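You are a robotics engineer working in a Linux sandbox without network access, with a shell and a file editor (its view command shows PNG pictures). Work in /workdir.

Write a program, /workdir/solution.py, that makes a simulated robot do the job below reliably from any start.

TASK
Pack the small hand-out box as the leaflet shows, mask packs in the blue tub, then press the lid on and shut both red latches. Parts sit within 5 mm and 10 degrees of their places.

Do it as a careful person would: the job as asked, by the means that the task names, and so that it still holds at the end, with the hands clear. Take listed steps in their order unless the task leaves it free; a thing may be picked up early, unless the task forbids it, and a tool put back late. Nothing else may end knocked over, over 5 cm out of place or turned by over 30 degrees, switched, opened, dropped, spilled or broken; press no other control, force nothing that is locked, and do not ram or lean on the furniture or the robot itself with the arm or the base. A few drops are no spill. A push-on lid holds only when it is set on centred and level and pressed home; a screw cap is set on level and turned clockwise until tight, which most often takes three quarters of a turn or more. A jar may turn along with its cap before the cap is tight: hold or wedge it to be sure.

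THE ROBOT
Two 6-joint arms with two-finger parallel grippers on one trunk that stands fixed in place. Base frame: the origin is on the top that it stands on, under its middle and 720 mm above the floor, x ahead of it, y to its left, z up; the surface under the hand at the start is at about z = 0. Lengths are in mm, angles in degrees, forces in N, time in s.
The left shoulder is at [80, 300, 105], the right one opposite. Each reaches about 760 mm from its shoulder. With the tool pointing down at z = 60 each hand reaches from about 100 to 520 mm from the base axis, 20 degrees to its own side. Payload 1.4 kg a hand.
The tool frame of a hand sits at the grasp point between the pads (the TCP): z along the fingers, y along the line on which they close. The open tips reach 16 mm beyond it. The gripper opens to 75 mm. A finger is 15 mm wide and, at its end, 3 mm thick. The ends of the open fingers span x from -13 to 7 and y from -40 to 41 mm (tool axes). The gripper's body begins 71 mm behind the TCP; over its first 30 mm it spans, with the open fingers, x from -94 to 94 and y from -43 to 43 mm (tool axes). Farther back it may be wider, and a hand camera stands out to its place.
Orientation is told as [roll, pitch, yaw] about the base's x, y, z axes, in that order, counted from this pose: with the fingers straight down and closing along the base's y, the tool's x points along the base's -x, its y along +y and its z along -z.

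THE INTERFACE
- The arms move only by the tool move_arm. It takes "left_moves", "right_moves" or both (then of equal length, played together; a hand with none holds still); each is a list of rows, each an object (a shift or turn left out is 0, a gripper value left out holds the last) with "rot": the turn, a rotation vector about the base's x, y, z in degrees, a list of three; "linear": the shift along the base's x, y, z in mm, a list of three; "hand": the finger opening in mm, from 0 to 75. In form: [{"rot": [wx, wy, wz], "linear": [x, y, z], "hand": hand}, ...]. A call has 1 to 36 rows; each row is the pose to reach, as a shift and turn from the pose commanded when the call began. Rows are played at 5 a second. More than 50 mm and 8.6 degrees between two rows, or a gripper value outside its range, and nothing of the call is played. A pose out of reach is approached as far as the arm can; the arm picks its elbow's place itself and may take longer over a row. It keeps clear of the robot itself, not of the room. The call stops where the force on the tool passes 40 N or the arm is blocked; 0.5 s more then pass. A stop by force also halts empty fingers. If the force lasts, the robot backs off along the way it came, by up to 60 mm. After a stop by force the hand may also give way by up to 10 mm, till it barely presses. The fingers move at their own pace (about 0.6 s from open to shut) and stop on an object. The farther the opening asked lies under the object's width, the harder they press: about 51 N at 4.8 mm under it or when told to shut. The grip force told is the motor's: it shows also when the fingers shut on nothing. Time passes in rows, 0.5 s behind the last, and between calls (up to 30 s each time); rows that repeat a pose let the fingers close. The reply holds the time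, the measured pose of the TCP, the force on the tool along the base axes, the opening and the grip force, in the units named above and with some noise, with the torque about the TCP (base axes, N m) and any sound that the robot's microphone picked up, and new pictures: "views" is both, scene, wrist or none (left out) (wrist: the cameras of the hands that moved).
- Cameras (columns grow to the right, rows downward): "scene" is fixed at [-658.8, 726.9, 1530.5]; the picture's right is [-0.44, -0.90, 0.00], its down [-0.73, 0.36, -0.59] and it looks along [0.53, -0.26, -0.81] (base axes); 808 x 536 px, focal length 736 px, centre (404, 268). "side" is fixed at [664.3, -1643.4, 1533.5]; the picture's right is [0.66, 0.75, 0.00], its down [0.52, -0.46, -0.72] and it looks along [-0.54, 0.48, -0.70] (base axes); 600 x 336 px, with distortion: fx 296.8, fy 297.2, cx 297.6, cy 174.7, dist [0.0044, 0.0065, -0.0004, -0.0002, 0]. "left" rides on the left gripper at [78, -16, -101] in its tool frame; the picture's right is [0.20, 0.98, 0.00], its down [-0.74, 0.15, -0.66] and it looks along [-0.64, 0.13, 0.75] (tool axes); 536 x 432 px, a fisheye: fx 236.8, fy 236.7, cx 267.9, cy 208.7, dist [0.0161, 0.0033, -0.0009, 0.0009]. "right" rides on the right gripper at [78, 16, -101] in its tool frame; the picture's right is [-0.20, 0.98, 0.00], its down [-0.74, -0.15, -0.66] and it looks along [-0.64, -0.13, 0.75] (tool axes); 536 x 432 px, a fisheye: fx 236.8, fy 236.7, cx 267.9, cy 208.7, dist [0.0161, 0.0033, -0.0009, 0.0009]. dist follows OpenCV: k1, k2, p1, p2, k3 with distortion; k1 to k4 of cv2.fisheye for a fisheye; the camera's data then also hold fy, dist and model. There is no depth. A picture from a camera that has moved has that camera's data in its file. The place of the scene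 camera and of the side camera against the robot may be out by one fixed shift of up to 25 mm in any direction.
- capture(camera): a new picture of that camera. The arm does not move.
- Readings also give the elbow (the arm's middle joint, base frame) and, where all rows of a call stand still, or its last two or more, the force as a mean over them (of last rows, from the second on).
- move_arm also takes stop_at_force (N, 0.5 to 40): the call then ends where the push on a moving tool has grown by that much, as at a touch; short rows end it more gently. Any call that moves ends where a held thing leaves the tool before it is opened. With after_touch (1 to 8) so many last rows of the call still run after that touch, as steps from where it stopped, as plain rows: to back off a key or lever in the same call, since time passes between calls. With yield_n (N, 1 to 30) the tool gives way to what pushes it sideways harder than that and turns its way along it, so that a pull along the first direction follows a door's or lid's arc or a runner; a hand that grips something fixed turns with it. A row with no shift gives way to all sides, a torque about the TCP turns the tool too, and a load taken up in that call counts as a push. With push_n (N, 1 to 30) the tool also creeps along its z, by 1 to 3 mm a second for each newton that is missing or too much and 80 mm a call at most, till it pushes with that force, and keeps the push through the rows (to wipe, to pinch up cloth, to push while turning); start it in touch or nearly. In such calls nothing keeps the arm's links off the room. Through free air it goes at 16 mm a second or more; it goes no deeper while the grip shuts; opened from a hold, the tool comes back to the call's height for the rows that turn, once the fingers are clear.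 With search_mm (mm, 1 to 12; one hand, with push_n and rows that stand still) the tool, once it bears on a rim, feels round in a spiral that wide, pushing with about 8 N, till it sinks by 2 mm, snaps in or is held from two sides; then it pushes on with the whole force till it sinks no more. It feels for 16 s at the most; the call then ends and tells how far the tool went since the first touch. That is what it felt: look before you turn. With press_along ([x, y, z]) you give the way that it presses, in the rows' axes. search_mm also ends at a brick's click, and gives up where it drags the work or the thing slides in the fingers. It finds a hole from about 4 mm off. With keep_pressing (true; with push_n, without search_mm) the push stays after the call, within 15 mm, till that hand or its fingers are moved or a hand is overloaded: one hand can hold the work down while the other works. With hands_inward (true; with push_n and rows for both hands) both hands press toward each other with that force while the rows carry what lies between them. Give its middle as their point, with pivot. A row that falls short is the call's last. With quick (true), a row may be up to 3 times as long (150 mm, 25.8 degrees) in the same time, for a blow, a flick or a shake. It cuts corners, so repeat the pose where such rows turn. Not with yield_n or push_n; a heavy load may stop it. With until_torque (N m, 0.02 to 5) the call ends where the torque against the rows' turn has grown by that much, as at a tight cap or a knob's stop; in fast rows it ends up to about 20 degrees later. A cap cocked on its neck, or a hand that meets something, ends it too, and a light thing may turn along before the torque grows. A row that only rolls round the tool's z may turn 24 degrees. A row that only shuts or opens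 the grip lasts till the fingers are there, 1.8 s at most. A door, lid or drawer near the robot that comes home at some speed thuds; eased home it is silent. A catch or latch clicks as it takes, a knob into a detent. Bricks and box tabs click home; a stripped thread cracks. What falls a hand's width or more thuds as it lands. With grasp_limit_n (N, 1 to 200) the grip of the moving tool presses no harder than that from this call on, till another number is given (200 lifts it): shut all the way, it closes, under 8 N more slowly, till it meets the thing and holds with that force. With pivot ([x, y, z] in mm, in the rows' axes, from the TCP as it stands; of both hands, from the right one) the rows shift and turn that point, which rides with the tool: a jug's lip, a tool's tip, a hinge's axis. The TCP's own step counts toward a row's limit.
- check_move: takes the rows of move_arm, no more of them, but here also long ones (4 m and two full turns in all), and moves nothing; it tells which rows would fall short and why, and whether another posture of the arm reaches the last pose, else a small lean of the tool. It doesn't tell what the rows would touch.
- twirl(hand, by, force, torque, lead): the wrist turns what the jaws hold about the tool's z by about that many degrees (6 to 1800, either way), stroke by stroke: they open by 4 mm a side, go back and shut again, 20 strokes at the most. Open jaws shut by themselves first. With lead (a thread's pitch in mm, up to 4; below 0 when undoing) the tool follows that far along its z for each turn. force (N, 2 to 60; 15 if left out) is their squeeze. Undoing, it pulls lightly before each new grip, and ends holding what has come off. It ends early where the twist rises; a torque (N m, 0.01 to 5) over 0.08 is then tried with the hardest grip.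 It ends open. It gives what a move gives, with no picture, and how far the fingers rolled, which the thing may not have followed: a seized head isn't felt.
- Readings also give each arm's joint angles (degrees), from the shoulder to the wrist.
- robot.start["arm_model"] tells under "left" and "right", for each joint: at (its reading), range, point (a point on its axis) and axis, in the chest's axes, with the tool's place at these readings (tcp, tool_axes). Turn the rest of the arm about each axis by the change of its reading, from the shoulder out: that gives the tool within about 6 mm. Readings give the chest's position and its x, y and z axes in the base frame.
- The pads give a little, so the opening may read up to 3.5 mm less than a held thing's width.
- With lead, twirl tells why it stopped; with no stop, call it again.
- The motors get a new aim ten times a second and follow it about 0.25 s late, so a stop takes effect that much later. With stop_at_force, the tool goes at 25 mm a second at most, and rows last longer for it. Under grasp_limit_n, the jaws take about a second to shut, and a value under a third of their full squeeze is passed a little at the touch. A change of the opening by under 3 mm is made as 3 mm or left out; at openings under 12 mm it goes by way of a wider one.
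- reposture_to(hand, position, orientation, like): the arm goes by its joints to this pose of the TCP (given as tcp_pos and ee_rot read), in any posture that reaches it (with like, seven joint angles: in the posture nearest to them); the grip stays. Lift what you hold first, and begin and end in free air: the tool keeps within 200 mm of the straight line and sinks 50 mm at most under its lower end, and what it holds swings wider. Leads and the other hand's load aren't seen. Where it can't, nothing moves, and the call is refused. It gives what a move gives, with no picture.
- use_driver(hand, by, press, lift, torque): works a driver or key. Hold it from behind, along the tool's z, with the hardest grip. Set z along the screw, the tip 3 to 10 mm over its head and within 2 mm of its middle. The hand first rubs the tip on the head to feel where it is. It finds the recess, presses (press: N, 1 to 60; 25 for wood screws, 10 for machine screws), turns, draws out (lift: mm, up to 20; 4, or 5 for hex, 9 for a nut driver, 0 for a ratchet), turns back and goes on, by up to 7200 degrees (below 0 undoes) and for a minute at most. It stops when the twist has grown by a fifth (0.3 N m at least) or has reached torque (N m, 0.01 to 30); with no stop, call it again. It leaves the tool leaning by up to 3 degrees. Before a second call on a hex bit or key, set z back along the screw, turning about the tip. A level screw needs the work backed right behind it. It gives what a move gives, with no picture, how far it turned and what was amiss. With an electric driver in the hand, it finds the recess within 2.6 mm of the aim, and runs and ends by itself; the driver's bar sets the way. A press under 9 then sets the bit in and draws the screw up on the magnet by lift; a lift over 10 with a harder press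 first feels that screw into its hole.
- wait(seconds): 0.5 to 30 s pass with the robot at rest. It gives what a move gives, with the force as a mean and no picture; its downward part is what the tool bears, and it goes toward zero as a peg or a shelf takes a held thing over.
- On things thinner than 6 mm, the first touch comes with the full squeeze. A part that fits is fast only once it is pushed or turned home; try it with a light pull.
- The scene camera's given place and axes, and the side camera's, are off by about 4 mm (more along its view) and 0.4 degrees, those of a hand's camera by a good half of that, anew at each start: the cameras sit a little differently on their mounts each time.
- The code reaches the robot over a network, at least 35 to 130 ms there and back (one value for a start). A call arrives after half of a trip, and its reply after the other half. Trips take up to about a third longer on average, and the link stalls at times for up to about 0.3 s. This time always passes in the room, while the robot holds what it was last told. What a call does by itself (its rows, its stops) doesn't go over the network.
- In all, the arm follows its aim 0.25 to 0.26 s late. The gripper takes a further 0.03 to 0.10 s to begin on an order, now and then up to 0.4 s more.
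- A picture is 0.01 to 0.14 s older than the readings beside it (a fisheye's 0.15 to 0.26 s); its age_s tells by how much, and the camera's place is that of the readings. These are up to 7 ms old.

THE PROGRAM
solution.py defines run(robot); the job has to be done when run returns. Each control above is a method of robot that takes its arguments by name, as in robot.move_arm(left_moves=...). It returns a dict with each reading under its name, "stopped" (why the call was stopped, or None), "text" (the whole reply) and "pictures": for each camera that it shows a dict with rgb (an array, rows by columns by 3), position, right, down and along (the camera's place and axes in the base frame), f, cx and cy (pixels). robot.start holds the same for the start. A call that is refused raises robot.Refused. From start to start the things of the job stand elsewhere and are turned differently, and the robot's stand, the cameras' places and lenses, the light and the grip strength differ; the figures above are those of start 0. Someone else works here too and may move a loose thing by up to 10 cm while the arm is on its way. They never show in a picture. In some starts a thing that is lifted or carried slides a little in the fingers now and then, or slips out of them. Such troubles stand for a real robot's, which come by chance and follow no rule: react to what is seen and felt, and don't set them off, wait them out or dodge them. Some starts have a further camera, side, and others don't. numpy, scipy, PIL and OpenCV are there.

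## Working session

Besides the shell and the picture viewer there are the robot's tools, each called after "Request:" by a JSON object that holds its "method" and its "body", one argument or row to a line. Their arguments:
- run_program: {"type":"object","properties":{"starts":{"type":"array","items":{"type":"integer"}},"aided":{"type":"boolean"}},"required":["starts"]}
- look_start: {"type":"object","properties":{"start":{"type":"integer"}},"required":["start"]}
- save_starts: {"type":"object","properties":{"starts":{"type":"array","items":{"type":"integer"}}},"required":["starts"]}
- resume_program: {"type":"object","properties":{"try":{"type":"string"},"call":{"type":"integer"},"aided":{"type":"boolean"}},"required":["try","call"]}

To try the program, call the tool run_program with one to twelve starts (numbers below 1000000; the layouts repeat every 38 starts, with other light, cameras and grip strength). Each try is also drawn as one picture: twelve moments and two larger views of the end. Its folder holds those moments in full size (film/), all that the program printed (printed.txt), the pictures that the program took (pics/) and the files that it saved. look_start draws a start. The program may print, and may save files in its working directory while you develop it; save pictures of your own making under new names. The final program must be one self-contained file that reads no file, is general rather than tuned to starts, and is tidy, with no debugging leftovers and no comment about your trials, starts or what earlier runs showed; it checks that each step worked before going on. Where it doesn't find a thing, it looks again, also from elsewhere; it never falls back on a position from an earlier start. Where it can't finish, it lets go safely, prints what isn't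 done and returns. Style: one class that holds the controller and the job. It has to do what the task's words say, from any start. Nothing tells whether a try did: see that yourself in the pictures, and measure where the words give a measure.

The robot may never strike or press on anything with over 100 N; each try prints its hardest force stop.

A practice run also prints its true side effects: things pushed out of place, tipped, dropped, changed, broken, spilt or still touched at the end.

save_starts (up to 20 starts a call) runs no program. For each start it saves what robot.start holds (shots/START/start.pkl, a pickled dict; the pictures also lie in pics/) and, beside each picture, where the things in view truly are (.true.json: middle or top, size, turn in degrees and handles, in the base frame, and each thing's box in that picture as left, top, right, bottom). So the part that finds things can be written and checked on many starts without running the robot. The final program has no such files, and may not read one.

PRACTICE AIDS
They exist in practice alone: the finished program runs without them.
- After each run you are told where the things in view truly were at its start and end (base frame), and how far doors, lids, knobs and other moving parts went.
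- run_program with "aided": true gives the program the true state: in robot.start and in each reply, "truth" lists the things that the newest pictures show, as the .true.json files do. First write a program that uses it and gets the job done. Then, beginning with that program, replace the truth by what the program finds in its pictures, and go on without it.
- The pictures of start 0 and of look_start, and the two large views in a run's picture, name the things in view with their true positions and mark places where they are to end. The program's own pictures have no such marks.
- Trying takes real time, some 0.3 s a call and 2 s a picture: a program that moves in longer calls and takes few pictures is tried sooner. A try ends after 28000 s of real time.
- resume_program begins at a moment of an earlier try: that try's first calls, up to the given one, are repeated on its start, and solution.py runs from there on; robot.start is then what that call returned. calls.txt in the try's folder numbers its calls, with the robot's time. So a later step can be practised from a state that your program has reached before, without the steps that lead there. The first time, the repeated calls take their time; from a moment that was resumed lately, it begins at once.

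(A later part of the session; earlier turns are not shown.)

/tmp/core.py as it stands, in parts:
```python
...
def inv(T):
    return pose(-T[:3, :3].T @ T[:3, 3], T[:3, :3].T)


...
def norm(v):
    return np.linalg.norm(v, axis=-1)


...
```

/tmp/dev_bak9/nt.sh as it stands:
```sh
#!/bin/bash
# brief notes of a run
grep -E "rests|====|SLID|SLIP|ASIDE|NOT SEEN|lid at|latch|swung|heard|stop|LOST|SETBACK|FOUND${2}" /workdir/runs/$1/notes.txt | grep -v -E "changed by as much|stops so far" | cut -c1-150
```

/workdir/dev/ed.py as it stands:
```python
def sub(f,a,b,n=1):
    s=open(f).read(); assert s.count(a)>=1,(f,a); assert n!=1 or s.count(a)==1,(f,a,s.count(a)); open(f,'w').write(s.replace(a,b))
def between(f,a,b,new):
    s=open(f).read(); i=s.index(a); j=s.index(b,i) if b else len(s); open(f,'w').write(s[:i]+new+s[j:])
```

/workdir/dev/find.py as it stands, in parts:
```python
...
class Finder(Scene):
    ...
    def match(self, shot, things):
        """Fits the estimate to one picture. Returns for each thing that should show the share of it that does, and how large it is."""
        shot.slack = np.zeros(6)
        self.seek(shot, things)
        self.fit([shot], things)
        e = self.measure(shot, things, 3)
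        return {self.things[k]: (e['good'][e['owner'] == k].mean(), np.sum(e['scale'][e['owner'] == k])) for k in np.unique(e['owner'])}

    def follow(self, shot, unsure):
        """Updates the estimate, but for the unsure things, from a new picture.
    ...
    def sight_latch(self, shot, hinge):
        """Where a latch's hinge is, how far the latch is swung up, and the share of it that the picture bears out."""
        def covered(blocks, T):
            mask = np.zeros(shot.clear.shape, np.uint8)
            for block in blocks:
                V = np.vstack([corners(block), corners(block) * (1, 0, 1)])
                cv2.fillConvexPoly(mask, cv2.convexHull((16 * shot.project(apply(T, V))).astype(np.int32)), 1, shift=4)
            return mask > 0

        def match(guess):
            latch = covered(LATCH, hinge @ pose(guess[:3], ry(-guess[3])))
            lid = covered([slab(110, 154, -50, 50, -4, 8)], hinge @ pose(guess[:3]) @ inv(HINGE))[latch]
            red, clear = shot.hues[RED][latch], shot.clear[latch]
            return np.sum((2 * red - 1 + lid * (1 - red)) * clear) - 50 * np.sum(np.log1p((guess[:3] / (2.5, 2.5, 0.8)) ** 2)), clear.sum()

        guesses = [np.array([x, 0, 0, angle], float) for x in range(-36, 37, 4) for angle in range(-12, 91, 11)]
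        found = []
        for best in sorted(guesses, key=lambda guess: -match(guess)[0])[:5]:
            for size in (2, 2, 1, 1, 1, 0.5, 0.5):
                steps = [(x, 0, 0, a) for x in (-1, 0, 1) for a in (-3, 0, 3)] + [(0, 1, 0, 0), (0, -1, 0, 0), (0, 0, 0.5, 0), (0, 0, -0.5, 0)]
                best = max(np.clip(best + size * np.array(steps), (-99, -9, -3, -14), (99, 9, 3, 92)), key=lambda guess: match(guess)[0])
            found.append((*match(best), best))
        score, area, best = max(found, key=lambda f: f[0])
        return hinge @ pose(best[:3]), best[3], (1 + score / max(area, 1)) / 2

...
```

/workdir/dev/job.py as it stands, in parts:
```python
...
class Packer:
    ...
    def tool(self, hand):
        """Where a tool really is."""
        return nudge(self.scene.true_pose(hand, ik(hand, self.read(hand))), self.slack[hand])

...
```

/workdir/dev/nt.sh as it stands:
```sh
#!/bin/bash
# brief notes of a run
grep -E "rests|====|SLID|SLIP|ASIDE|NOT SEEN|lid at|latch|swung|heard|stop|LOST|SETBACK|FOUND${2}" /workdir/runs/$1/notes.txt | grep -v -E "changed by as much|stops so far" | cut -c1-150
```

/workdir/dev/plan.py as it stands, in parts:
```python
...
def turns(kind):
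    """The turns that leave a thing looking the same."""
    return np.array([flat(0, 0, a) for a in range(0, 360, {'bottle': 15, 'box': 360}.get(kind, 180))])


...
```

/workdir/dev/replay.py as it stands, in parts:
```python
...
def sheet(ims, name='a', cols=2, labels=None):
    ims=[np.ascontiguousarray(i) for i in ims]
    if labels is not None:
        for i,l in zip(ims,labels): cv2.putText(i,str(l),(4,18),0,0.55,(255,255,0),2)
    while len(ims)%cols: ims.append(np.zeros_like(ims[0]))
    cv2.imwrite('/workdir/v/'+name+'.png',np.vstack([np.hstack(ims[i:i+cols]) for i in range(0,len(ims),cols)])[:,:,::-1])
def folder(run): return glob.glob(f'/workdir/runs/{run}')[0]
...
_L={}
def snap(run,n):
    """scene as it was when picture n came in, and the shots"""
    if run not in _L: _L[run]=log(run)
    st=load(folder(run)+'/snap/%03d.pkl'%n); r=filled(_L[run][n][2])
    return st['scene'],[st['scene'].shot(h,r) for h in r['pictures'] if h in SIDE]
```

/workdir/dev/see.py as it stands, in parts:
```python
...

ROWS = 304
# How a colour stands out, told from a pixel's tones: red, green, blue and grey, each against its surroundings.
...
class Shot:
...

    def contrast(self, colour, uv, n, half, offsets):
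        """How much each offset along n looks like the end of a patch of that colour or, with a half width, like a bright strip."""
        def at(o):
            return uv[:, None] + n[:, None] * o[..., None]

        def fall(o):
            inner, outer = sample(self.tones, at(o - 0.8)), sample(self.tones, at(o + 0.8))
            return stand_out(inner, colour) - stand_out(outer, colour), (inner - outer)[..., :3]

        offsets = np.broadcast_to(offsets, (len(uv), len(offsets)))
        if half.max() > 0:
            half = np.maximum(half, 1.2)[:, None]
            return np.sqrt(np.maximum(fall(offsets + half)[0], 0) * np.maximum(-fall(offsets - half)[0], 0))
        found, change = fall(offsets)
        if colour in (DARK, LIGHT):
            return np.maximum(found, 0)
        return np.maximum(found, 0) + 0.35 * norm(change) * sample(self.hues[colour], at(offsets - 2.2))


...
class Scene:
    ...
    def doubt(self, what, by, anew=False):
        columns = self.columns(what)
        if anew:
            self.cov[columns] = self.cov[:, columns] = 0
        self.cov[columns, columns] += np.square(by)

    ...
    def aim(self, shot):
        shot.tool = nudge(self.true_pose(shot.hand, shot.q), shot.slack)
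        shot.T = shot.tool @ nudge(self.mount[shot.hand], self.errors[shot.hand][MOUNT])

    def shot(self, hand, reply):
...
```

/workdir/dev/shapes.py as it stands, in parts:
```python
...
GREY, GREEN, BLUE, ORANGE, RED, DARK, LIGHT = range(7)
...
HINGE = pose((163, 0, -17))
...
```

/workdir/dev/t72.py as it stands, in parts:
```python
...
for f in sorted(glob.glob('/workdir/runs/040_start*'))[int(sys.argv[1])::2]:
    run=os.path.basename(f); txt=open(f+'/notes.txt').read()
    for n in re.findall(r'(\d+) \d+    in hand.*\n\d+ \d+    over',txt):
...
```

```bash
cd /workdir/dev; bash nt.sh 047_start338 "|latch|swung" | tail -42; cat > t78.py <<'E'
from replay import *
ims=[]
for run,n in (('047_start308',281),('047_start308',282),('047_start338',349),('047_start338',350)):
    try: sc,(shot,)=snap(run,n)
    except Exception as e: print(run,n,e); continue
    sc.aim(shot)
    ims+= [shot.rgb, np.dstack([(255*shot.hues[RED]).astype(np.uint8)]*3)]
    print(shot.rgb[130,270],shot.rgb[140,240],shot.rgb[180,180], sc.greys[shot.hand] and np.median(np.vstack(sc.greys[shot.hand][:12]),0))
sheet(ims,cols=4)
E
python3 t78.py
```

```text
270 879    in hand [-2.  -0.1  5.3  0.  -1.5 -0. ] 18.4 SLID
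276 894 rests [ 0.9 -0.1  0.2] 0.2 True ([7], 0.62, 35)
276 894 ==== bottle right 2.3 lean 0 at [ 0.  0. 58.] [518.5 -47.4] -> [103.2  68.    4. ] 
282 914    in hand [ 0.7  0.1  1.8 -0.1  0.7  0. ] 18.4 SLID
288 929 rests [-1.   1.  -0.1] 1.2 True ([19], 0.87, 36)
288 929 ==== bottle right 7.2 lean 0 at [ 0.  0. 58.] [604.3 -75.9] -> [103.2 -68.    4. ] 
295 953 look [ 0.  0.  0. -0.  0.  0.] bo0.28/70 bo0.57/67 bo*0.77/30 LOST
300 964 rests [-0.7  0.8  0.4] 0.2 True ([23], 0.94, 33)
300 964 ==== lid left 3.5 lean 10 at [ 0.  0. 31.] [576.  358.3] -> [ 0.   0.  70.2] 
312 1009    lid at 0 [-0.   1.4  2.  -0.1 -0.2  0.1]
314 TEXT ['heard: snap']
317 1017 rests [2.1 0.5 0.8] 0.6 True ([173], 0.88, 334)
317 1017 ==== room right 7.4 [ 0.  0. 31.] [25.  0.  0. -0. -0. 60.]
327 1046 ==== latch right [ 217.7 -203.5]
328 1052 stop ['row 22 (row 22: joint 4 at its end (1 is at the shoulder); short by 7.0 mm and 3.0  [  9.2 -18.3  52.8  -0.4 -23.6   4.8] [1.3, -1.0, 
330 1058 latch 92.0 [ 2.   0.  -0.2] 0.4
330 1058 ==== latch left [365.   90.5]
332 1068 latch -13.0 [-4. -2.  0.] 1.0
338 1082    swung 39.8 [ 1.7 -0.3 -2.9] [ 1.4  3.  -2.8]
340 1088 latch 78.5 [-0.5 -1.   0. ] 0.9
346 TEXT ['heard: click']
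348 1102 latch 89.5 [-0.5 -1.   0. ] 0.9
348 1102 ==== latch right [ 217.7 -210.4]
350 1113 latch 92.0 [21.5  0.   0. ] 0.7
351 1120 latch -14.0 [ 7. -7.  0.] 1.0
351 1120 ==== latch right [ 217.5 -207.4]
352 1128 latch 92.0 [25.   1.  -0.2] 0.6
354 1137 latch -14.0 [ 3.5 -6.5  0. ] 1.0
354 1137 ==== latch right [ 228.7 -205.4]
355 1143 latch 92.0 [36.5  0.5  0. ] 0.5
355 1143 ==== latch right [ 223.9 -204.1]
356 1151 latch 92.0 [33.  2.  0.] 0.6
357 1158 latch -14.0 [ 3.5 -6.   0.3] 1.0
357 1158 ==== latch right [ 232.5 -206. ]
358 1164 latch 92.0 [38.  0.  0.] 0.4
358 1164 ==== latch right [ 225.6 -204.3]
359 1172 latch -14.0 [9.5 0.  0. ] 0.8
365 1186    swung 36.0 [ 1.4  0.  -1.6] [ 0.3 -4.3 -1.3]
367 1196 latch 75.5 [ 0.5 -3.5  0. ] 1.0
369 TEXT ['heard: click']
371 1204 latch 85.5 [ 0.5 -1.   0. ] 0.9
371 1204 ==== room right 3.0 [ 0.  0. 31.] [-38.9   2.2   1.6  -2.   -1.  -60.6]
[255 201 192] [227 150 139] [254 249 237] [1. 1. 1.]
[172  73  62] [246 249 253] [253 254 254] [1. 1. 1.]
047_start338 349 [Errno 2] No such file or directory: '/workdir/runs/047_start338/snap/349.pkl'
[254 187 172] [255 255 255] [255 255 255] [1. 1. 1.]
```

View /workdir/v/a.png

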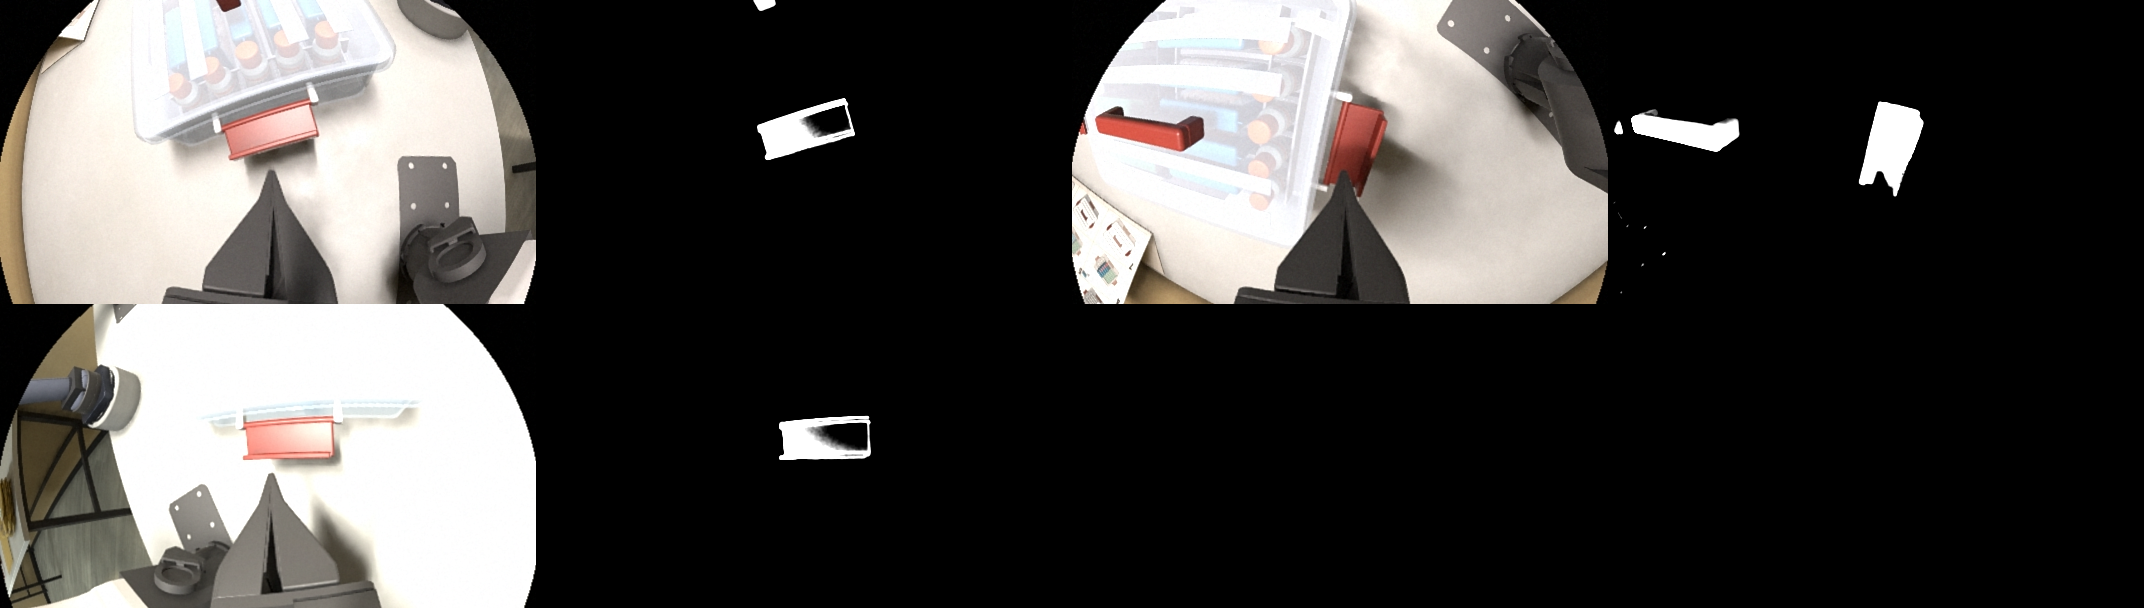

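```bash
cd /workdir/dev; cat core.py | head -30; grep -n "def before_latch" -B12 -A40 plan.py; grep -n "def latching" -A32 plan.py; ls ../runs | tr '\n' ' '; df -h /workdir | tail -1
```

```text
import re
from collections import Counter

import cv2
import numpy as np
from scipy.spatial import ConvexHull
from scipy.spatial.transform import Rotation

# ---------------------------------------------------------------- poses (mm, degrees)

DOWN = np.diag([-1.0, 1.0, -1.0])
UP = np.array([0.0, 0.0, 1.0])


def rx(a):
    c, s = np.cos(np.radians(a)), np.sin(np.radians(a))
    return np.array([[1, 0, 0], [0, c, -s], [0, s, c]])


def ry(a):
    c, s = np.cos(np.radians(a)), np.sin(np.radians(a))
    return np.array([[c, 0, s], [0, 1, 0], [-s, 0, c]])


def rz(a):
    c, s = np.cos(np.radians(a)), np.sin(np.radians(a))
    return np.array([[c, -s, 0], [s, c, 0], [0, 0, 1]])


def rotv(v):
161-
162-def behind_latch(R, angle):
163-    """Where such fingers bear on a latch from outside when it stands at an angle; told from its hinge."""
164-    edges = finger_edges(R)
165-    points = np.vstack([corners(part) for part in LATCH]) @ ry(angle)
166-    past = np.interp(angle, (-12, 90), (9, 4))
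167-    inner = edges[np.argsort([np.interp(edges[:, 0, 2].max() + past, edge[:, 2], edge[:, 0]) for edge in edges])[:2]]
168-    height = points[-2, 2] - past - inner[:, 0, 2].mean()
169-    out = max(np.max(points[:, 0] - np.interp(points[:, 2] - height, edge[:, 2], edge[:, 0], left=99)) for edge in edges)
170-    return pose((out, -np.interp(points[-2, 2] - height, inner[0, :, 2], inner[:, :, 1].mean(0)), height), R)
171-
172-
173:def before_latch(R, rise):
174-    """Where such fingers pass by an open latch on their way down to it."""
175-    return pose((9 + min(rise, 20) * np.tan(np.radians(overhang(R))), 0, rise)) @ behind_latch(R, -12)
176-
177-
178-def on_latch(R, angle):
179-    """Where closed fingers, held as R, stand on a latch's lip; told from its hinge."""
180-    tip = corners(slab(-10, 7.5, -2.8, 2.8, TIP, TIP)) @ R.T
181-    lowest = np.average(tip, 0, np.exp(-tip[:, 2]))
182-    return pose(ry(-angle) @ (27.7, 0, 11.5) - lowest, R)
183-
184-
185-def attitudes(tilts, spins):
186-    """Ways to hold the hand at a latch: tilted to point inward, leaning along the hinge, and spun."""
187-    return [(tilt, lean, ry(tilt) @ rx(lean) @ rz(spin) @ DOWN) for tilt in tilts for lean in range(-45, 46, 15) for spin in spins]
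188-
189-
190-# The ways to swing a latch up and to press it home: how awkward each is, and poses that the tool comes to.
191-SWINGS = [(((overhang(R) - 40) / 8) ** 2 + (lean / 40) ** 2, [before_latch(R, 0), before_latch(R, 25), behind_latch(R, 35), behind_latch(R, 85)])
192-          for _, lean, R in attitudes(range(18, 55, 6), range(-90, 91, 30)) if 10 < overhang(R) < 46]
193-PRESSES = [(((tilt - 10) / 12) ** 2 + (lean / 16) ** 2, [on_latch(R, 82)]) for tilt, lean, R in attitudes(range(-16, 25, 8), (0, 90, -90, 180))]
194-
195-
196-class Carry:
197-    """One trip of a thing: who takes it and how, and where it goes. Both turns are of its like turns."""
198-
199-    def __init__(self, cost=np.inf, hand=None, thing=None, grip=None, lean=0, turn=None, place=None, end_turn=None, drag=False):
200-        self.cost, self.hand, self.thing, self.grip, self.lean = cost, hand, thing, grip, lean
201-        self.turn, self.place, self.end_turn, self.drag = turn, place, end_turn, drag
202-
203-
204-def cheapest(carries):
205-    return min(carries, key=lambda carry: carry.cost, default=Carry())
206-
207-
208-class Planner(Finder):
209-    """A scene that can also work out how to carry its things."""
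210-
211-    def standing(self, *without):
212-        """What is in the hand's way. A pack in its slot gives way a little."""
213-        return [([b * (1, 0.75 if t.packed and t.kind in ('mask', 'wipes') else 1, 1) for b in t.solids + t.clear_solids], t.T)
504:    def latching(self, hinge):
505-        """What it costs to shut a latch, with the hand and its attitudes to swing the latch up and to press it home."""
506-        found = []
507-        for hand in SIDE:
508-            swing, press = [self.visit_costs(hand, hinge @ np.array([poses for _, poses in ways]), Room([]), 0, 12).max(1)
509-                            + [cost for cost, _ in ways] for ways in (SWINGS, PRESSES)]
510-            R, pressings = SWINGS[np.argmin(swing)][1][0][:3, :3], np.array([poses[0][:3, :3] for _, poses in PRESSES])
511-            press += norm(vec(R.T @ pressings)) / 150
512-            found.append((swing.min() + press.min(), hand, R, pressings[np.argmin(press)]))
513-        return min(found, key=lambda plan: plan[0])
514-
515-    def slides(self, lid, moves, latches):
516-        """Where the closed box gets to by those of the moves that keep it as clear of the fixtures and the leaflet as it is."""
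517-        points = box_points(latches) - (0, 0, SEAT, 0)
518-        ways = np.array([[nudge(lid.T, np.multiply(move, share)) for share in np.linspace(0, 1, 7)] for move in moves])
519-        Ts = ways.reshape(-1, 4, 4)
520-        clear = (Room([]).clearance(Ts, points) - leaflet_depth(Ts, points)).reshape(len(ways), -1)
521-        return ways[clear.min(1) > min(clear[0, 0], 8) - 1, -1]
522-
523-    def make_room(self, lid, latches):
524-        """The way to slide and turn the closed box, if one of the latches is hard to get at where it stands."""
525-        def cost(T):
526-            return sum(self.latching(T @ turn @ HINGE)[0] for turn in latches)
527-
528-        if cost(lid.T) < 4.2 * len(latches):
529-            return None
530-        ends = self.slides(lid, [(x, y, 0, 0, 0, a) for x in (0, 25) for y in (-30, 0, 30) for a in range(-60, 61, 15)], 193)
531-        carry = self.slide(lid, ends, np.array([cost(T) + norm(gap(T, lid.T)) / 50 for T in ends]))
532-        return carry if carry.cost < cost(lid.T) else None
533-
534-    def bring_home(self, lid, home):
535-        """The way to slide the closed box back to where it stood."""
536-        moves = [gap(home, lid.T) + (x, 0, 0, 0, 0, a) for x in (0, 16) for a in (-10, 0, 10)]
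003_start3 004_start3 005_start3 006_start0 006_start14 006_start5 006_start9 007_start3 008_start2 008_start3 009_start11 009_start6 010_start0 010_start6 011_start0 012_start0 013_start0 014_start0 015_start0 016_start0 017_start0 018_start0 019_start11 019_start3 020_start3 020_start9 021_start0 021_start6 022_start3 022_start9 023_start22 023_start9 024_start22 025_start22 026_start9 027_start39 027_start42 027_start45 027_start46 028_start42 029_start48 029_start50 029_start51 029_start53 029_start54 029_start55 030_start56 030_start57 030_start58 030_start59 031_start61 031_start94 032_start62 032_start63 032_start64 032_start65 032_start66 032_start67 032_start68 033_start69 033_start70 033_start71 033_start72 033_start73 033_start74 033_start75 034_start70 034_start71 035_start114 035_start115 035_start116 035_start117 035_start118 035_start119 035_start120 035_start121 036_start122 036_start123 036_start124 036_start125 036_start126 036_start127 036_start128 036_start129 037_start119 037_start124 037_start125 037_start126 037_start129 038_start130 038_start131 038_start132 038_start133 038_start134 038_start135 038_start136 038_start137 039_start138 039_start139 039_start140 039_start141 039_start142 039_start143 039_start144 040_start145 040_start146 040_start147 040_start148 040_start149 040_start150 040_start151 040_start152 040_start153 040_start154 041_start190 041_start228 041_start266 042_start156 042_start159 042_start161 042_start163 042_start165 047_start308 047_start313 047_start318 047_start323 047_start338 047_start346 047_start367 047_start374 /dev/vda        252G   23G   59G  29% /
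```

```bash
cd /workdir/dev; cp -r /workdir/dev /tmp/dev_bak11 2>/dev/null; cat > e1.py <<'E'
from ed import *
sub('core.py','from scipy.spatial import ConvexHull','from scipy.ndimage import binary_fill_holes\nfrom scipy.spatial import ConvexHull')
sub('find.py','''        def covered(blocks, T):
            mask = np.zeros(shot.clear.shape, np.uint8)
            for block in blocks:''','''        def covered(blocks, T):
            mask = np.zeros(shot.clear.shape, np.uint8)
            for block in blocks:''')
sub('find.py','red, clear = shot.hues[RED][latch], shot.clear[latch]','red, clear = reds[latch], shot.clear[latch]')
sub('find.py','''        guesses = [np.array([x, 0, 0, angle], float) for x in range(-36, 37, 4)''','''        reds = shot.glossy(RED)
        guesses = [np.array([x, 0, 0, angle], float) for x in range(-36, 37, 4)''')
sub('see.py','''    def contrast(self, colour, uv, n, half, offsets):''','''    def glossy(self, colour):
        """The map of a colour, with the bright spots that it encloses."""
        hue = self.hues[colour]
        enclosed = binary_fill_holes(cv2.morphologyEx(np.uint8(hue > 0.3), cv2.MORPH_CLOSE, np.ones((9, 9), np.uint8)))
        return np.maximum(hue, enclosed & (self.rgb[..., 0] > 225) & NEW[0])

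    def contrast(self, colour, uv, n, half, offsets):''')
sub('see.py','ROWS = 304','NEW = [True]\nROWS = 304')
E
PYTHONPATH=. python3 e1.py; cat > t79.py <<'E'
from replay import *
import re, see, replay
for run in sys.argv[1:]:
    ns=[int(l.split()[0]) for l in open(folder(run)+'/notes.txt') if re.match(r'\d+ \d+ latch ',l)]
    for n in ns:
        try: sc,(shot,)=snap(run,n)
        except Exception as e: print(run,n,'skip',repr(e)[:60]); continue
        sc.aim(shot); lid=sc.things[0]
        try:
            sc.doubt(lid,(3,3,.3,.1,.1,.8)); sc.follow(shot,None)
        except Exception as e: print(run,n,'err',e); continue
        ex=min([lid.T@t@HINGE for t in turns('lid')],key=lambda ex:norm(ex[:3,3]-shot.tool[:3,3]))
        out=[]
        for new in (False,True):
            see.NEW[0]=new
            h,a,s=sc.sight_latch(shot,ex); out.append((a,*(inv(ex)@h)[:3,3],s))
        o=np.array(out)
        print(run,n,np.round(o[0],2).tolist(), np.round(o[1],2).tolist() if np.abs(o[0]-o[1]).max()>0.02 else '')
    replay._L.clear()
E
python3 t79.py 047_start308 047_start338 047_start313 047_start323 042_start165 2>&1 | cut -c1-150
```

```text
047_start308 260 [92.0, 25.0, -1.0, -0.0, 0.75] [-9.0, -1.5, -2.0, -0.0, 0.99]
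047_start308 261 [-12.5, -16.5, -2.5, 0.0, 0.95] 
047_start308 263 [-12.5, -1.5, -1.5, 0.0, 0.98] 
047_start308 271 [79.0, -0.5, -1.5, 0.0, 0.89] 
047_start308 279 [88.5, -0.0, -2.0, 0.0, 0.96] 
047_start308 281 [92.0, 25.5, -0.0, -0.25, 0.71] [-8.5, -1.5, -1.0, 0.25, 0.99]
047_start308 282 [-14.0, -16.5, -2.0, 0.0, 0.95] 
047_start308 283 [92.0, 25.0, 0.0, -0.0, 0.74] [-5.0, -1.5, -2.0, 0.0, 0.99]
047_start308 284 [-13.0, -1.0, -3.0, 0.0, 0.97] 
047_start308 285 [92.0, 24.0, -0.0, -0.0, 0.67] [-7.5, -2.0, -1.0, 0.5, 0.98]
047_start308 286 [-14.0, -24.5, -2.0, 0.0, 0.95] 
047_start308 287 [92.0, 25.0, -0.0, 0.0, 0.7] [-2.5, -2.0, -1.0, 0.5, 0.98]
047_start308 288 [-14.0, -1.0, -2.5, 0.0, 0.98] 
047_start308 289 [92.0, 25.0, 0.0, 0.0, 0.62] [-7.0, -2.0, -1.0, 0.5, 0.99]
047_start308 290 [-12.5, -33.0, -2.0, 0.0, 0.94] 
047_start308 291 [92.0, 24.0, -1.0, -0.25, 0.7] [-5.0, -2.0, -1.5, 0.0, 0.99]
047_start308 292 [-14.0, -33.0, -2.0, 0.25, 0.94] 
047_start308 293 [92.0, 25.0, 0.0, 0.0, 0.67] [-3.0, -2.0, -1.0, 0.25, 0.99]
047_start308 294 [-14.0, -1.0, -2.5, 0.25, 0.98] 
047_start308 295 [92.0, 24.5, -0.0, 0.0, 0.66] [-7.0, -2.0, -0.5, 0.0, 0.99]
047_start308 296 [-14.0, -33.0, -2.0, 0.0, 0.95] 
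047_start308 297 [92.0, 25.0, -0.5, 0.0, 0.79] [-6.0, -1.0, -1.5, 0.25, 0.99]
047_start308 298 [-14.0, -1.0, -3.0, -0.0, 0.98] 
047_start308 299 [92.0, 24.0, -0.0, 0.0, 0.71] [-4.5, -1.5, -1.0, 0.25, 0.99]
047_start308 300 [-14.0, -33.0, -2.0, 0.0, 0.94] 
047_start308 301 [92.0, 25.0, -1.0, 0.0, 0.75] [-4.5, -1.0, -1.5, 0.5, 0.99]
047_start308 302 [-14.0, -32.5, -2.0, 0.0, 0.94] 
047_start308 303 [-5.5, -1.0, -1.0, 0.25, 0.91] [-5.5, -1.0, -1.0, 0.25, 0.99]
047_start308 311 [80.0, -0.0, -2.0, 0.0, 0.95] 
047_start308 319 [88.5, 0.0, -1.5, 0.0, 0.96] [89.0, 0.0, -1.5, 0.0, 0.96]
047_start338 330 [92.0, 3.0, 0.0, 0.0, 0.44] 
047_start338 332 [-11.0, -1.5, -1.0, 0.0, 0.95] 
047_start338 340 [80.0, -0.5, -1.0, 0.0, 0.92] 
047_start338 348 [89.5, -0.5, -1.0, 0.0, 0.93] 
047_start338 350 [92.0, 21.5, 0.0, 0.0, 0.69] [2.5, -1.0, -3.5, 0.0, 0.98]
047_start338 351 [-14.0, 4.0, -5.0, 0.0, 0.98] 
047_start338 352 [92.0, 25.0, 1.0, -0.25, 0.6] [-14.0, 0.5, 0.5, 0.0, 0.99]
047_start338 354 [-14.0, 2.5, -1.5, 0.0, 0.99] 
047_start338 355 [92.0, 36.0, 0.0, -0.25, 0.5] [92.0, 36.0, 0.0, -0.25, 0.54]
047_start338 356 [92.0, 33.0, 2.0, 0.0, 0.64] [-14.0, 9.5, 0.5, 0.0, 0.97]
047_start338 357 [-14.0, 3.0, -2.5, 0.0, 0.98] [-14.0, 2.5, -2.0, 0.0, 0.99]
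047_start338 358 [92.0, 36.0, 0.0, 0.0, 0.42] [92.0, 36.0, 0.0, 0.0, 0.48]
047_start338 359 [-14.0, 9.5, 0.0, 0.0, 0.78] [-14.0, 9.5, 0.5, 0.0, 0.97]
047_start338 367 [75.5, 2.5, -2.5, 0.0, 0.97] 
047_start338 371 [85.0, 2.5, -1.0, 0.0, 0.87] [85.0, 2.5, -1.0, 0.0, 0.95]
047_start313 279 [-11.0, -2.0, 0.5, 0.0, 0.97] 
047_start313 287 [77.5, -0.5, 0.0, 0.0, 0.96] 
047_start313 295 [88.5, 0.5, 1.0, 0.0, 0.95] 
047_start313 297 [-6.0, -1.0, 0.0, 0.25, 0.99] 
047_start313 305 [81.0, 0.0, 0.0, 0.0, 0.96] 
047_start313 313 [89.0, -0.5, 0.0, 0.0, 0.95] 
047_start323 261 [0.0, -1.0, 1.0, 0.0, 0.98] 
047_start323 269 [61.0, 0.0, 0.5, 0.0, 0.86] 
047_start323 271 [-8.5, -0.5, 0.0, 0.0, 0.98] 
047_start323 279 [79.0, -0.5, 0.0, 0.0, 0.95] 
047_start323 286 [89.5, 0.5, -0.0, -0.25, 0.96] 
047_start323 288 [63.5, 1.5, 0.5, 0.0, 0.99] 
047_start323 296 [83.0, -0.0, 0.5, 0.0, 0.89] 
047_start323 305 [88.0, -0.5, 0.0, 0.0, 0.95] 
042_start165 270 [-14.0, -1.0, 1.0, 0.25, 1.0] 
042_start165 278 [55.5, 0.0, 0.5, 0.0, 0.86] 
042_start165 285 [56.0, 0.0, 1.0, 0.25, 0.99] 
042_start165 293 [81.0, -0.5, 1.0, 0.0, 0.9] 
042_start165 300 [89.0, -0.5, 0.5, -0.0, 0.94] 
```

```bash
cd /workdir/dev; cat > t78.py <<'E'
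from replay import *
ims=[]
for run,n in (('047_start338',330),('047_start338',355),('047_start338',358),('047_start338',352)):
    sc,(shot,)=snap(run,n)
    sc.aim(shot)
    ims+= [shot.rgb[60:220,170:400], np.dstack([(255*shot.glossy(RED)).astype(np.uint8)]*3)[60:220,170:400]]
    print(shot.rgb[135,250:345:8].tolist())
    print(shot.rgb[115:165:4,325].tolist())
sheet([cv2.resize(i,None,fx=2,fy=2) for i in ims],cols=4)
E
python3 t78.py
```

```text
[[255, 236, 219], [255, 252, 237], [255, 255, 252], [255, 255, 255], [255, 255, 255], [255, 255, 255], [254, 255, 255], [247, 185, 173], [255, 180, 164], [247, 233, 230], [229, 239, 239], [255, 255, 254]]
[[255, 255, 255], [255, 255, 255], [239, 252, 255], [254, 255, 255], [227, 238, 238], [234, 241, 240], [223, 129, 115], [226, 137, 122], [255, 230, 214], [255, 229, 212], [255, 213, 198], [230, 172, 155], [255, 246, 232]]
[[213, 127, 114], [235, 218, 216], [207, 220, 224], [199, 214, 219], [214, 226, 227], [249, 254, 255], [231, 241, 245], [235, 245, 249], [255, 255, 255], [254, 255, 255], [254, 255, 254], [255, 255, 255]]
[[254, 254, 255], [254, 254, 255], [255, 255, 255], [255, 255, 255], [255, 255, 255], [255, 254, 254], [254, 255, 255], [235, 247, 250], [243, 251, 252], [222, 230, 229], [225, 233, 232], [251, 254, 250], [234, 229, 214]]
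[[227, 237, 238], [219, 231, 235], [209, 224, 229], [251, 255, 255], [243, 253, 254], [243, 254, 255], [253, 255, 255], [255, 255, 255], [255, 255, 255], [254, 254, 255], [255, 254, 255], [255, 255, 255]]
[[255, 255, 255], [254, 254, 253], [255, 255, 254], [254, 254, 254], [255, 255, 255], [255, 255, 255], [255, 255, 255], [255, 255, 255], [245, 255, 254], [253, 255, 255], [231, 239, 240], [236, 244, 243], [254, 255, 254]]
[[238, 176, 160], [255, 182, 165], [254, 190, 174], [255, 204, 187], [255, 215, 199], [255, 227, 212], [255, 242, 225], [254, 249, 233], [255, 255, 247], [255, 255, 249], [255, 254, 254], [247, 212, 196]]
[[249, 255, 255], [214, 136, 121], [219, 135, 121], [255, 254, 253], [255, 255, 255], [252, 254, 249], [255, 255, 241], [254, 245, 230], [254, 234, 218], [255, 222, 208], [228, 127, 111], [243, 171, 156], [192, 185, 172]]
```

View /workdir/v/a.png

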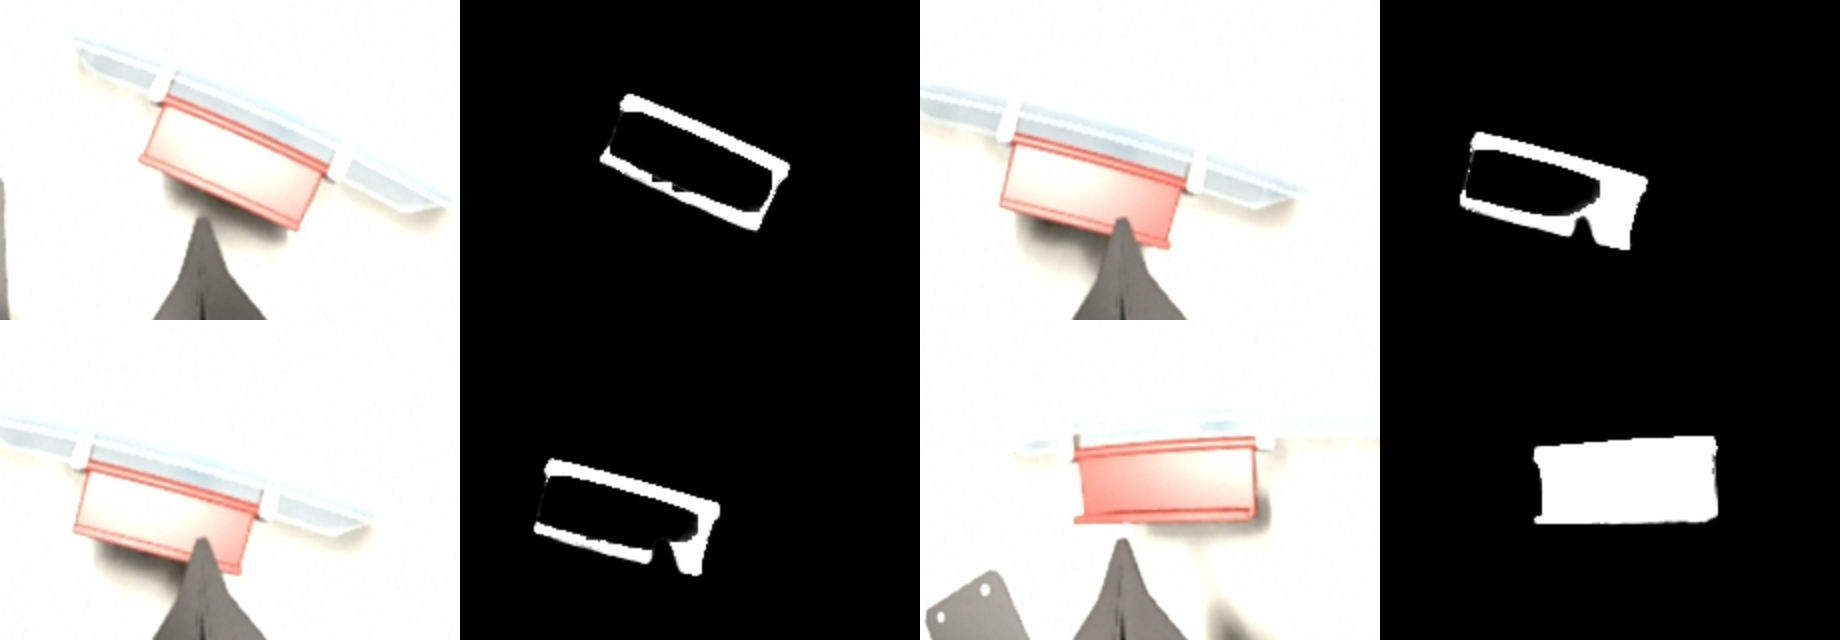

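```bash
cd /workdir/dev; cat > e1.py <<'E'
from ed import *
sub('core.py','from scipy.ndimage import binary_fill_holes\n','')
between('see.py','    def glossy(self, colour):','    def contrast(self, colour, uv','''    def reds(self):
        """What is red, with the bright glints that lie in it."""
        spanned = cv2.morphologyEx(self.hues[RED], cv2.MORPH_CLOSE, cv2.getStructuringElement(cv2.MORPH_ELLIPSE, (49, 49)))
        return np.where((self.rgb[..., 0] > 225) & NEW[0], spanned, self.hues[RED])

''')
sub('find.py','shot.glossy(RED)','shot.reds()')
E
PYTHONPATH=. python3 e1.py; cat ed.py; grep -n "def reds" -A8 see.py;  python3 t79.py 047_start308 047_start338 2>&1 | cut -c1-150 | grep '\] \['
```

```text
def sub(f,a,b,n=1):
    s=open(f).read(); assert s.count(a)>=1,(f,a); assert n!=1 or s.count(a)==1,(f,a,s.count(a)); open(f,'w').write(s.replace(a,b))
def between(f,a,b,new):
    s=open(f).read(); i=s.index(a); j=s.index(b,i) if b else len(s); open(f,'w').write(s[:i]+new+s[j:])
123:    def reds(self):
124-        """What is red, with the bright glints that lie in it."""
125-        spanned = cv2.morphologyEx(self.hues[RED], cv2.MORPH_CLOSE, cv2.getStructuringElement(cv2.MORPH_ELLIPSE, (49, 49)))
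126-        return np.where((self.rgb[..., 0] > 225) & NEW[0], spanned, self.hues[RED])
127-
128-    def contrast(self, colour, uv, n, half, offsets):
129-        """How much each offset along n looks like the end of a patch of that colour or, with a half width, like a bright strip."""
130-        def at(o):
131-            return uv[:, None] + n[:, None] * o[..., None]
047_start308 260 [92.0, 25.0, -1.0, -0.0, 0.75] [-9.0, -1.5, -2.0, -0.0, 0.99]
047_start308 281 [92.0, 25.5, -0.0, -0.25, 0.71] [-8.5, -1.5, -1.0, 0.25, 0.99]
047_start308 283 [92.0, 25.0, 0.0, -0.0, 0.74] [-5.0, -1.5, -2.0, 0.0, 0.99]
047_start308 285 [92.0, 24.0, -0.0, -0.0, 0.67] [-7.5, -2.0, -1.0, 0.5, 0.98]
047_start308 287 [92.0, 25.0, -0.0, 0.0, 0.7] [-2.5, -2.0, -1.0, 0.5, 0.98]
047_start308 289 [92.0, 25.0, 0.0, 0.0, 0.62] [-6.0, -2.0, -1.0, 0.5, 0.99]
047_start308 291 [92.0, 24.0, -1.0, -0.25, 0.7] [-5.0, -2.0, -1.5, 0.0, 0.99]
047_start308 293 [92.0, 25.0, 0.0, 0.0, 0.67] [-3.0, -2.0, -1.0, 0.25, 0.99]
047_start308 295 [92.0, 24.5, -0.0, 0.0, 0.66] [-7.0, -2.0, -0.5, 0.0, 0.99]
047_start308 297 [92.0, 25.0, -0.5, 0.0, 0.79] [-6.0, -1.0, -1.5, 0.25, 0.99]
047_start308 299 [92.0, 24.0, -0.0, 0.0, 0.71] [-4.5, -1.5, -1.0, 0.25, 0.99]
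047_start308 301 [92.0, 25.0, -1.0, 0.0, 0.75] [-4.5, -1.0, -1.5, 0.5, 0.99]
047_start308 303 [-5.5, -1.0, -1.0, 0.25, 0.91] [-5.5, -1.0, -1.0, 0.25, 0.99]
047_start338 330 [92.0, 3.0, 0.0, 0.0, 0.44] [-14.0, -1.0, -0.5, -0.25, 0.99]
047_start338 350 [92.0, 21.5, 0.0, 0.0, 0.69] [2.5, -1.0, -3.5, 0.0, 0.98]
047_start338 352 [92.0, 25.0, 1.0, -0.25, 0.6] [-14.0, 1.0, 0.5, 0.0, 0.99]
047_start338 355 [92.0, 36.0, 0.0, -0.25, 0.5] [-14.0, 10.0, 1.0, 0.0, 0.95]
047_start338 356 [92.0, 33.0, 2.0, 0.0, 0.64] [-14.0, 9.5, 0.5, 0.0, 0.96]
047_start338 358 [92.0, 36.0, 0.0, 0.0, 0.42] [-14.0, 10.5, 1.0, 0.25, 0.92]
047_start338 359 [-14.0, 9.5, 0.0, 0.0, 0.78] [-14.0, 9.5, 0.0, 0.0, 0.97]
047_start338 371 [85.0, 2.5, -1.0, 0.0, 0.87] [80.5, 0.5, -1.0, 0.0, 0.97]
```

```bash
cd /workdir/dev; (python3 t79.py 047_start313 047_start318 047_start323 047_start346 047_start367 047_start374 042_start165 042_start156 042_start161 > /tmp/a.txt 2>&1 &  python3 t79.py 041_start190 041_start228 041_start266 040_start145 040_start146 040_start147 040_start148 040_start149 040_start150 040_start151 040_start152 040_start153 040_start154 > /tmp/b.txt 2>&1; wait); cat /tmp/a.txt /tmp/b.txt | wc -l;  cat /tmp/a.txt /tmp/b.txt | grep -c "skip\|err"; cat /tmp/a.txt /tmp/b.txt | grep '\] \['; cat /tmp/a.txt /tmp/b.txt | awk '{print $7}' | sort | head -8
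```

```text
139
0
042_start161 292 [92.0, 26.0, 2.0, -0.5, 0.71] [-14.0, -2.0, 2.0, -0.25, 0.97]
042_start161 314 [-14.0, -2.0, 2.0, -0.0, 0.82] [-14.0, -2.0, 2.0, -0.0, 0.96]
0.71]
0.82]
0.82]
0.84]
0.86]
0.86]
0.86]
0.87]
```

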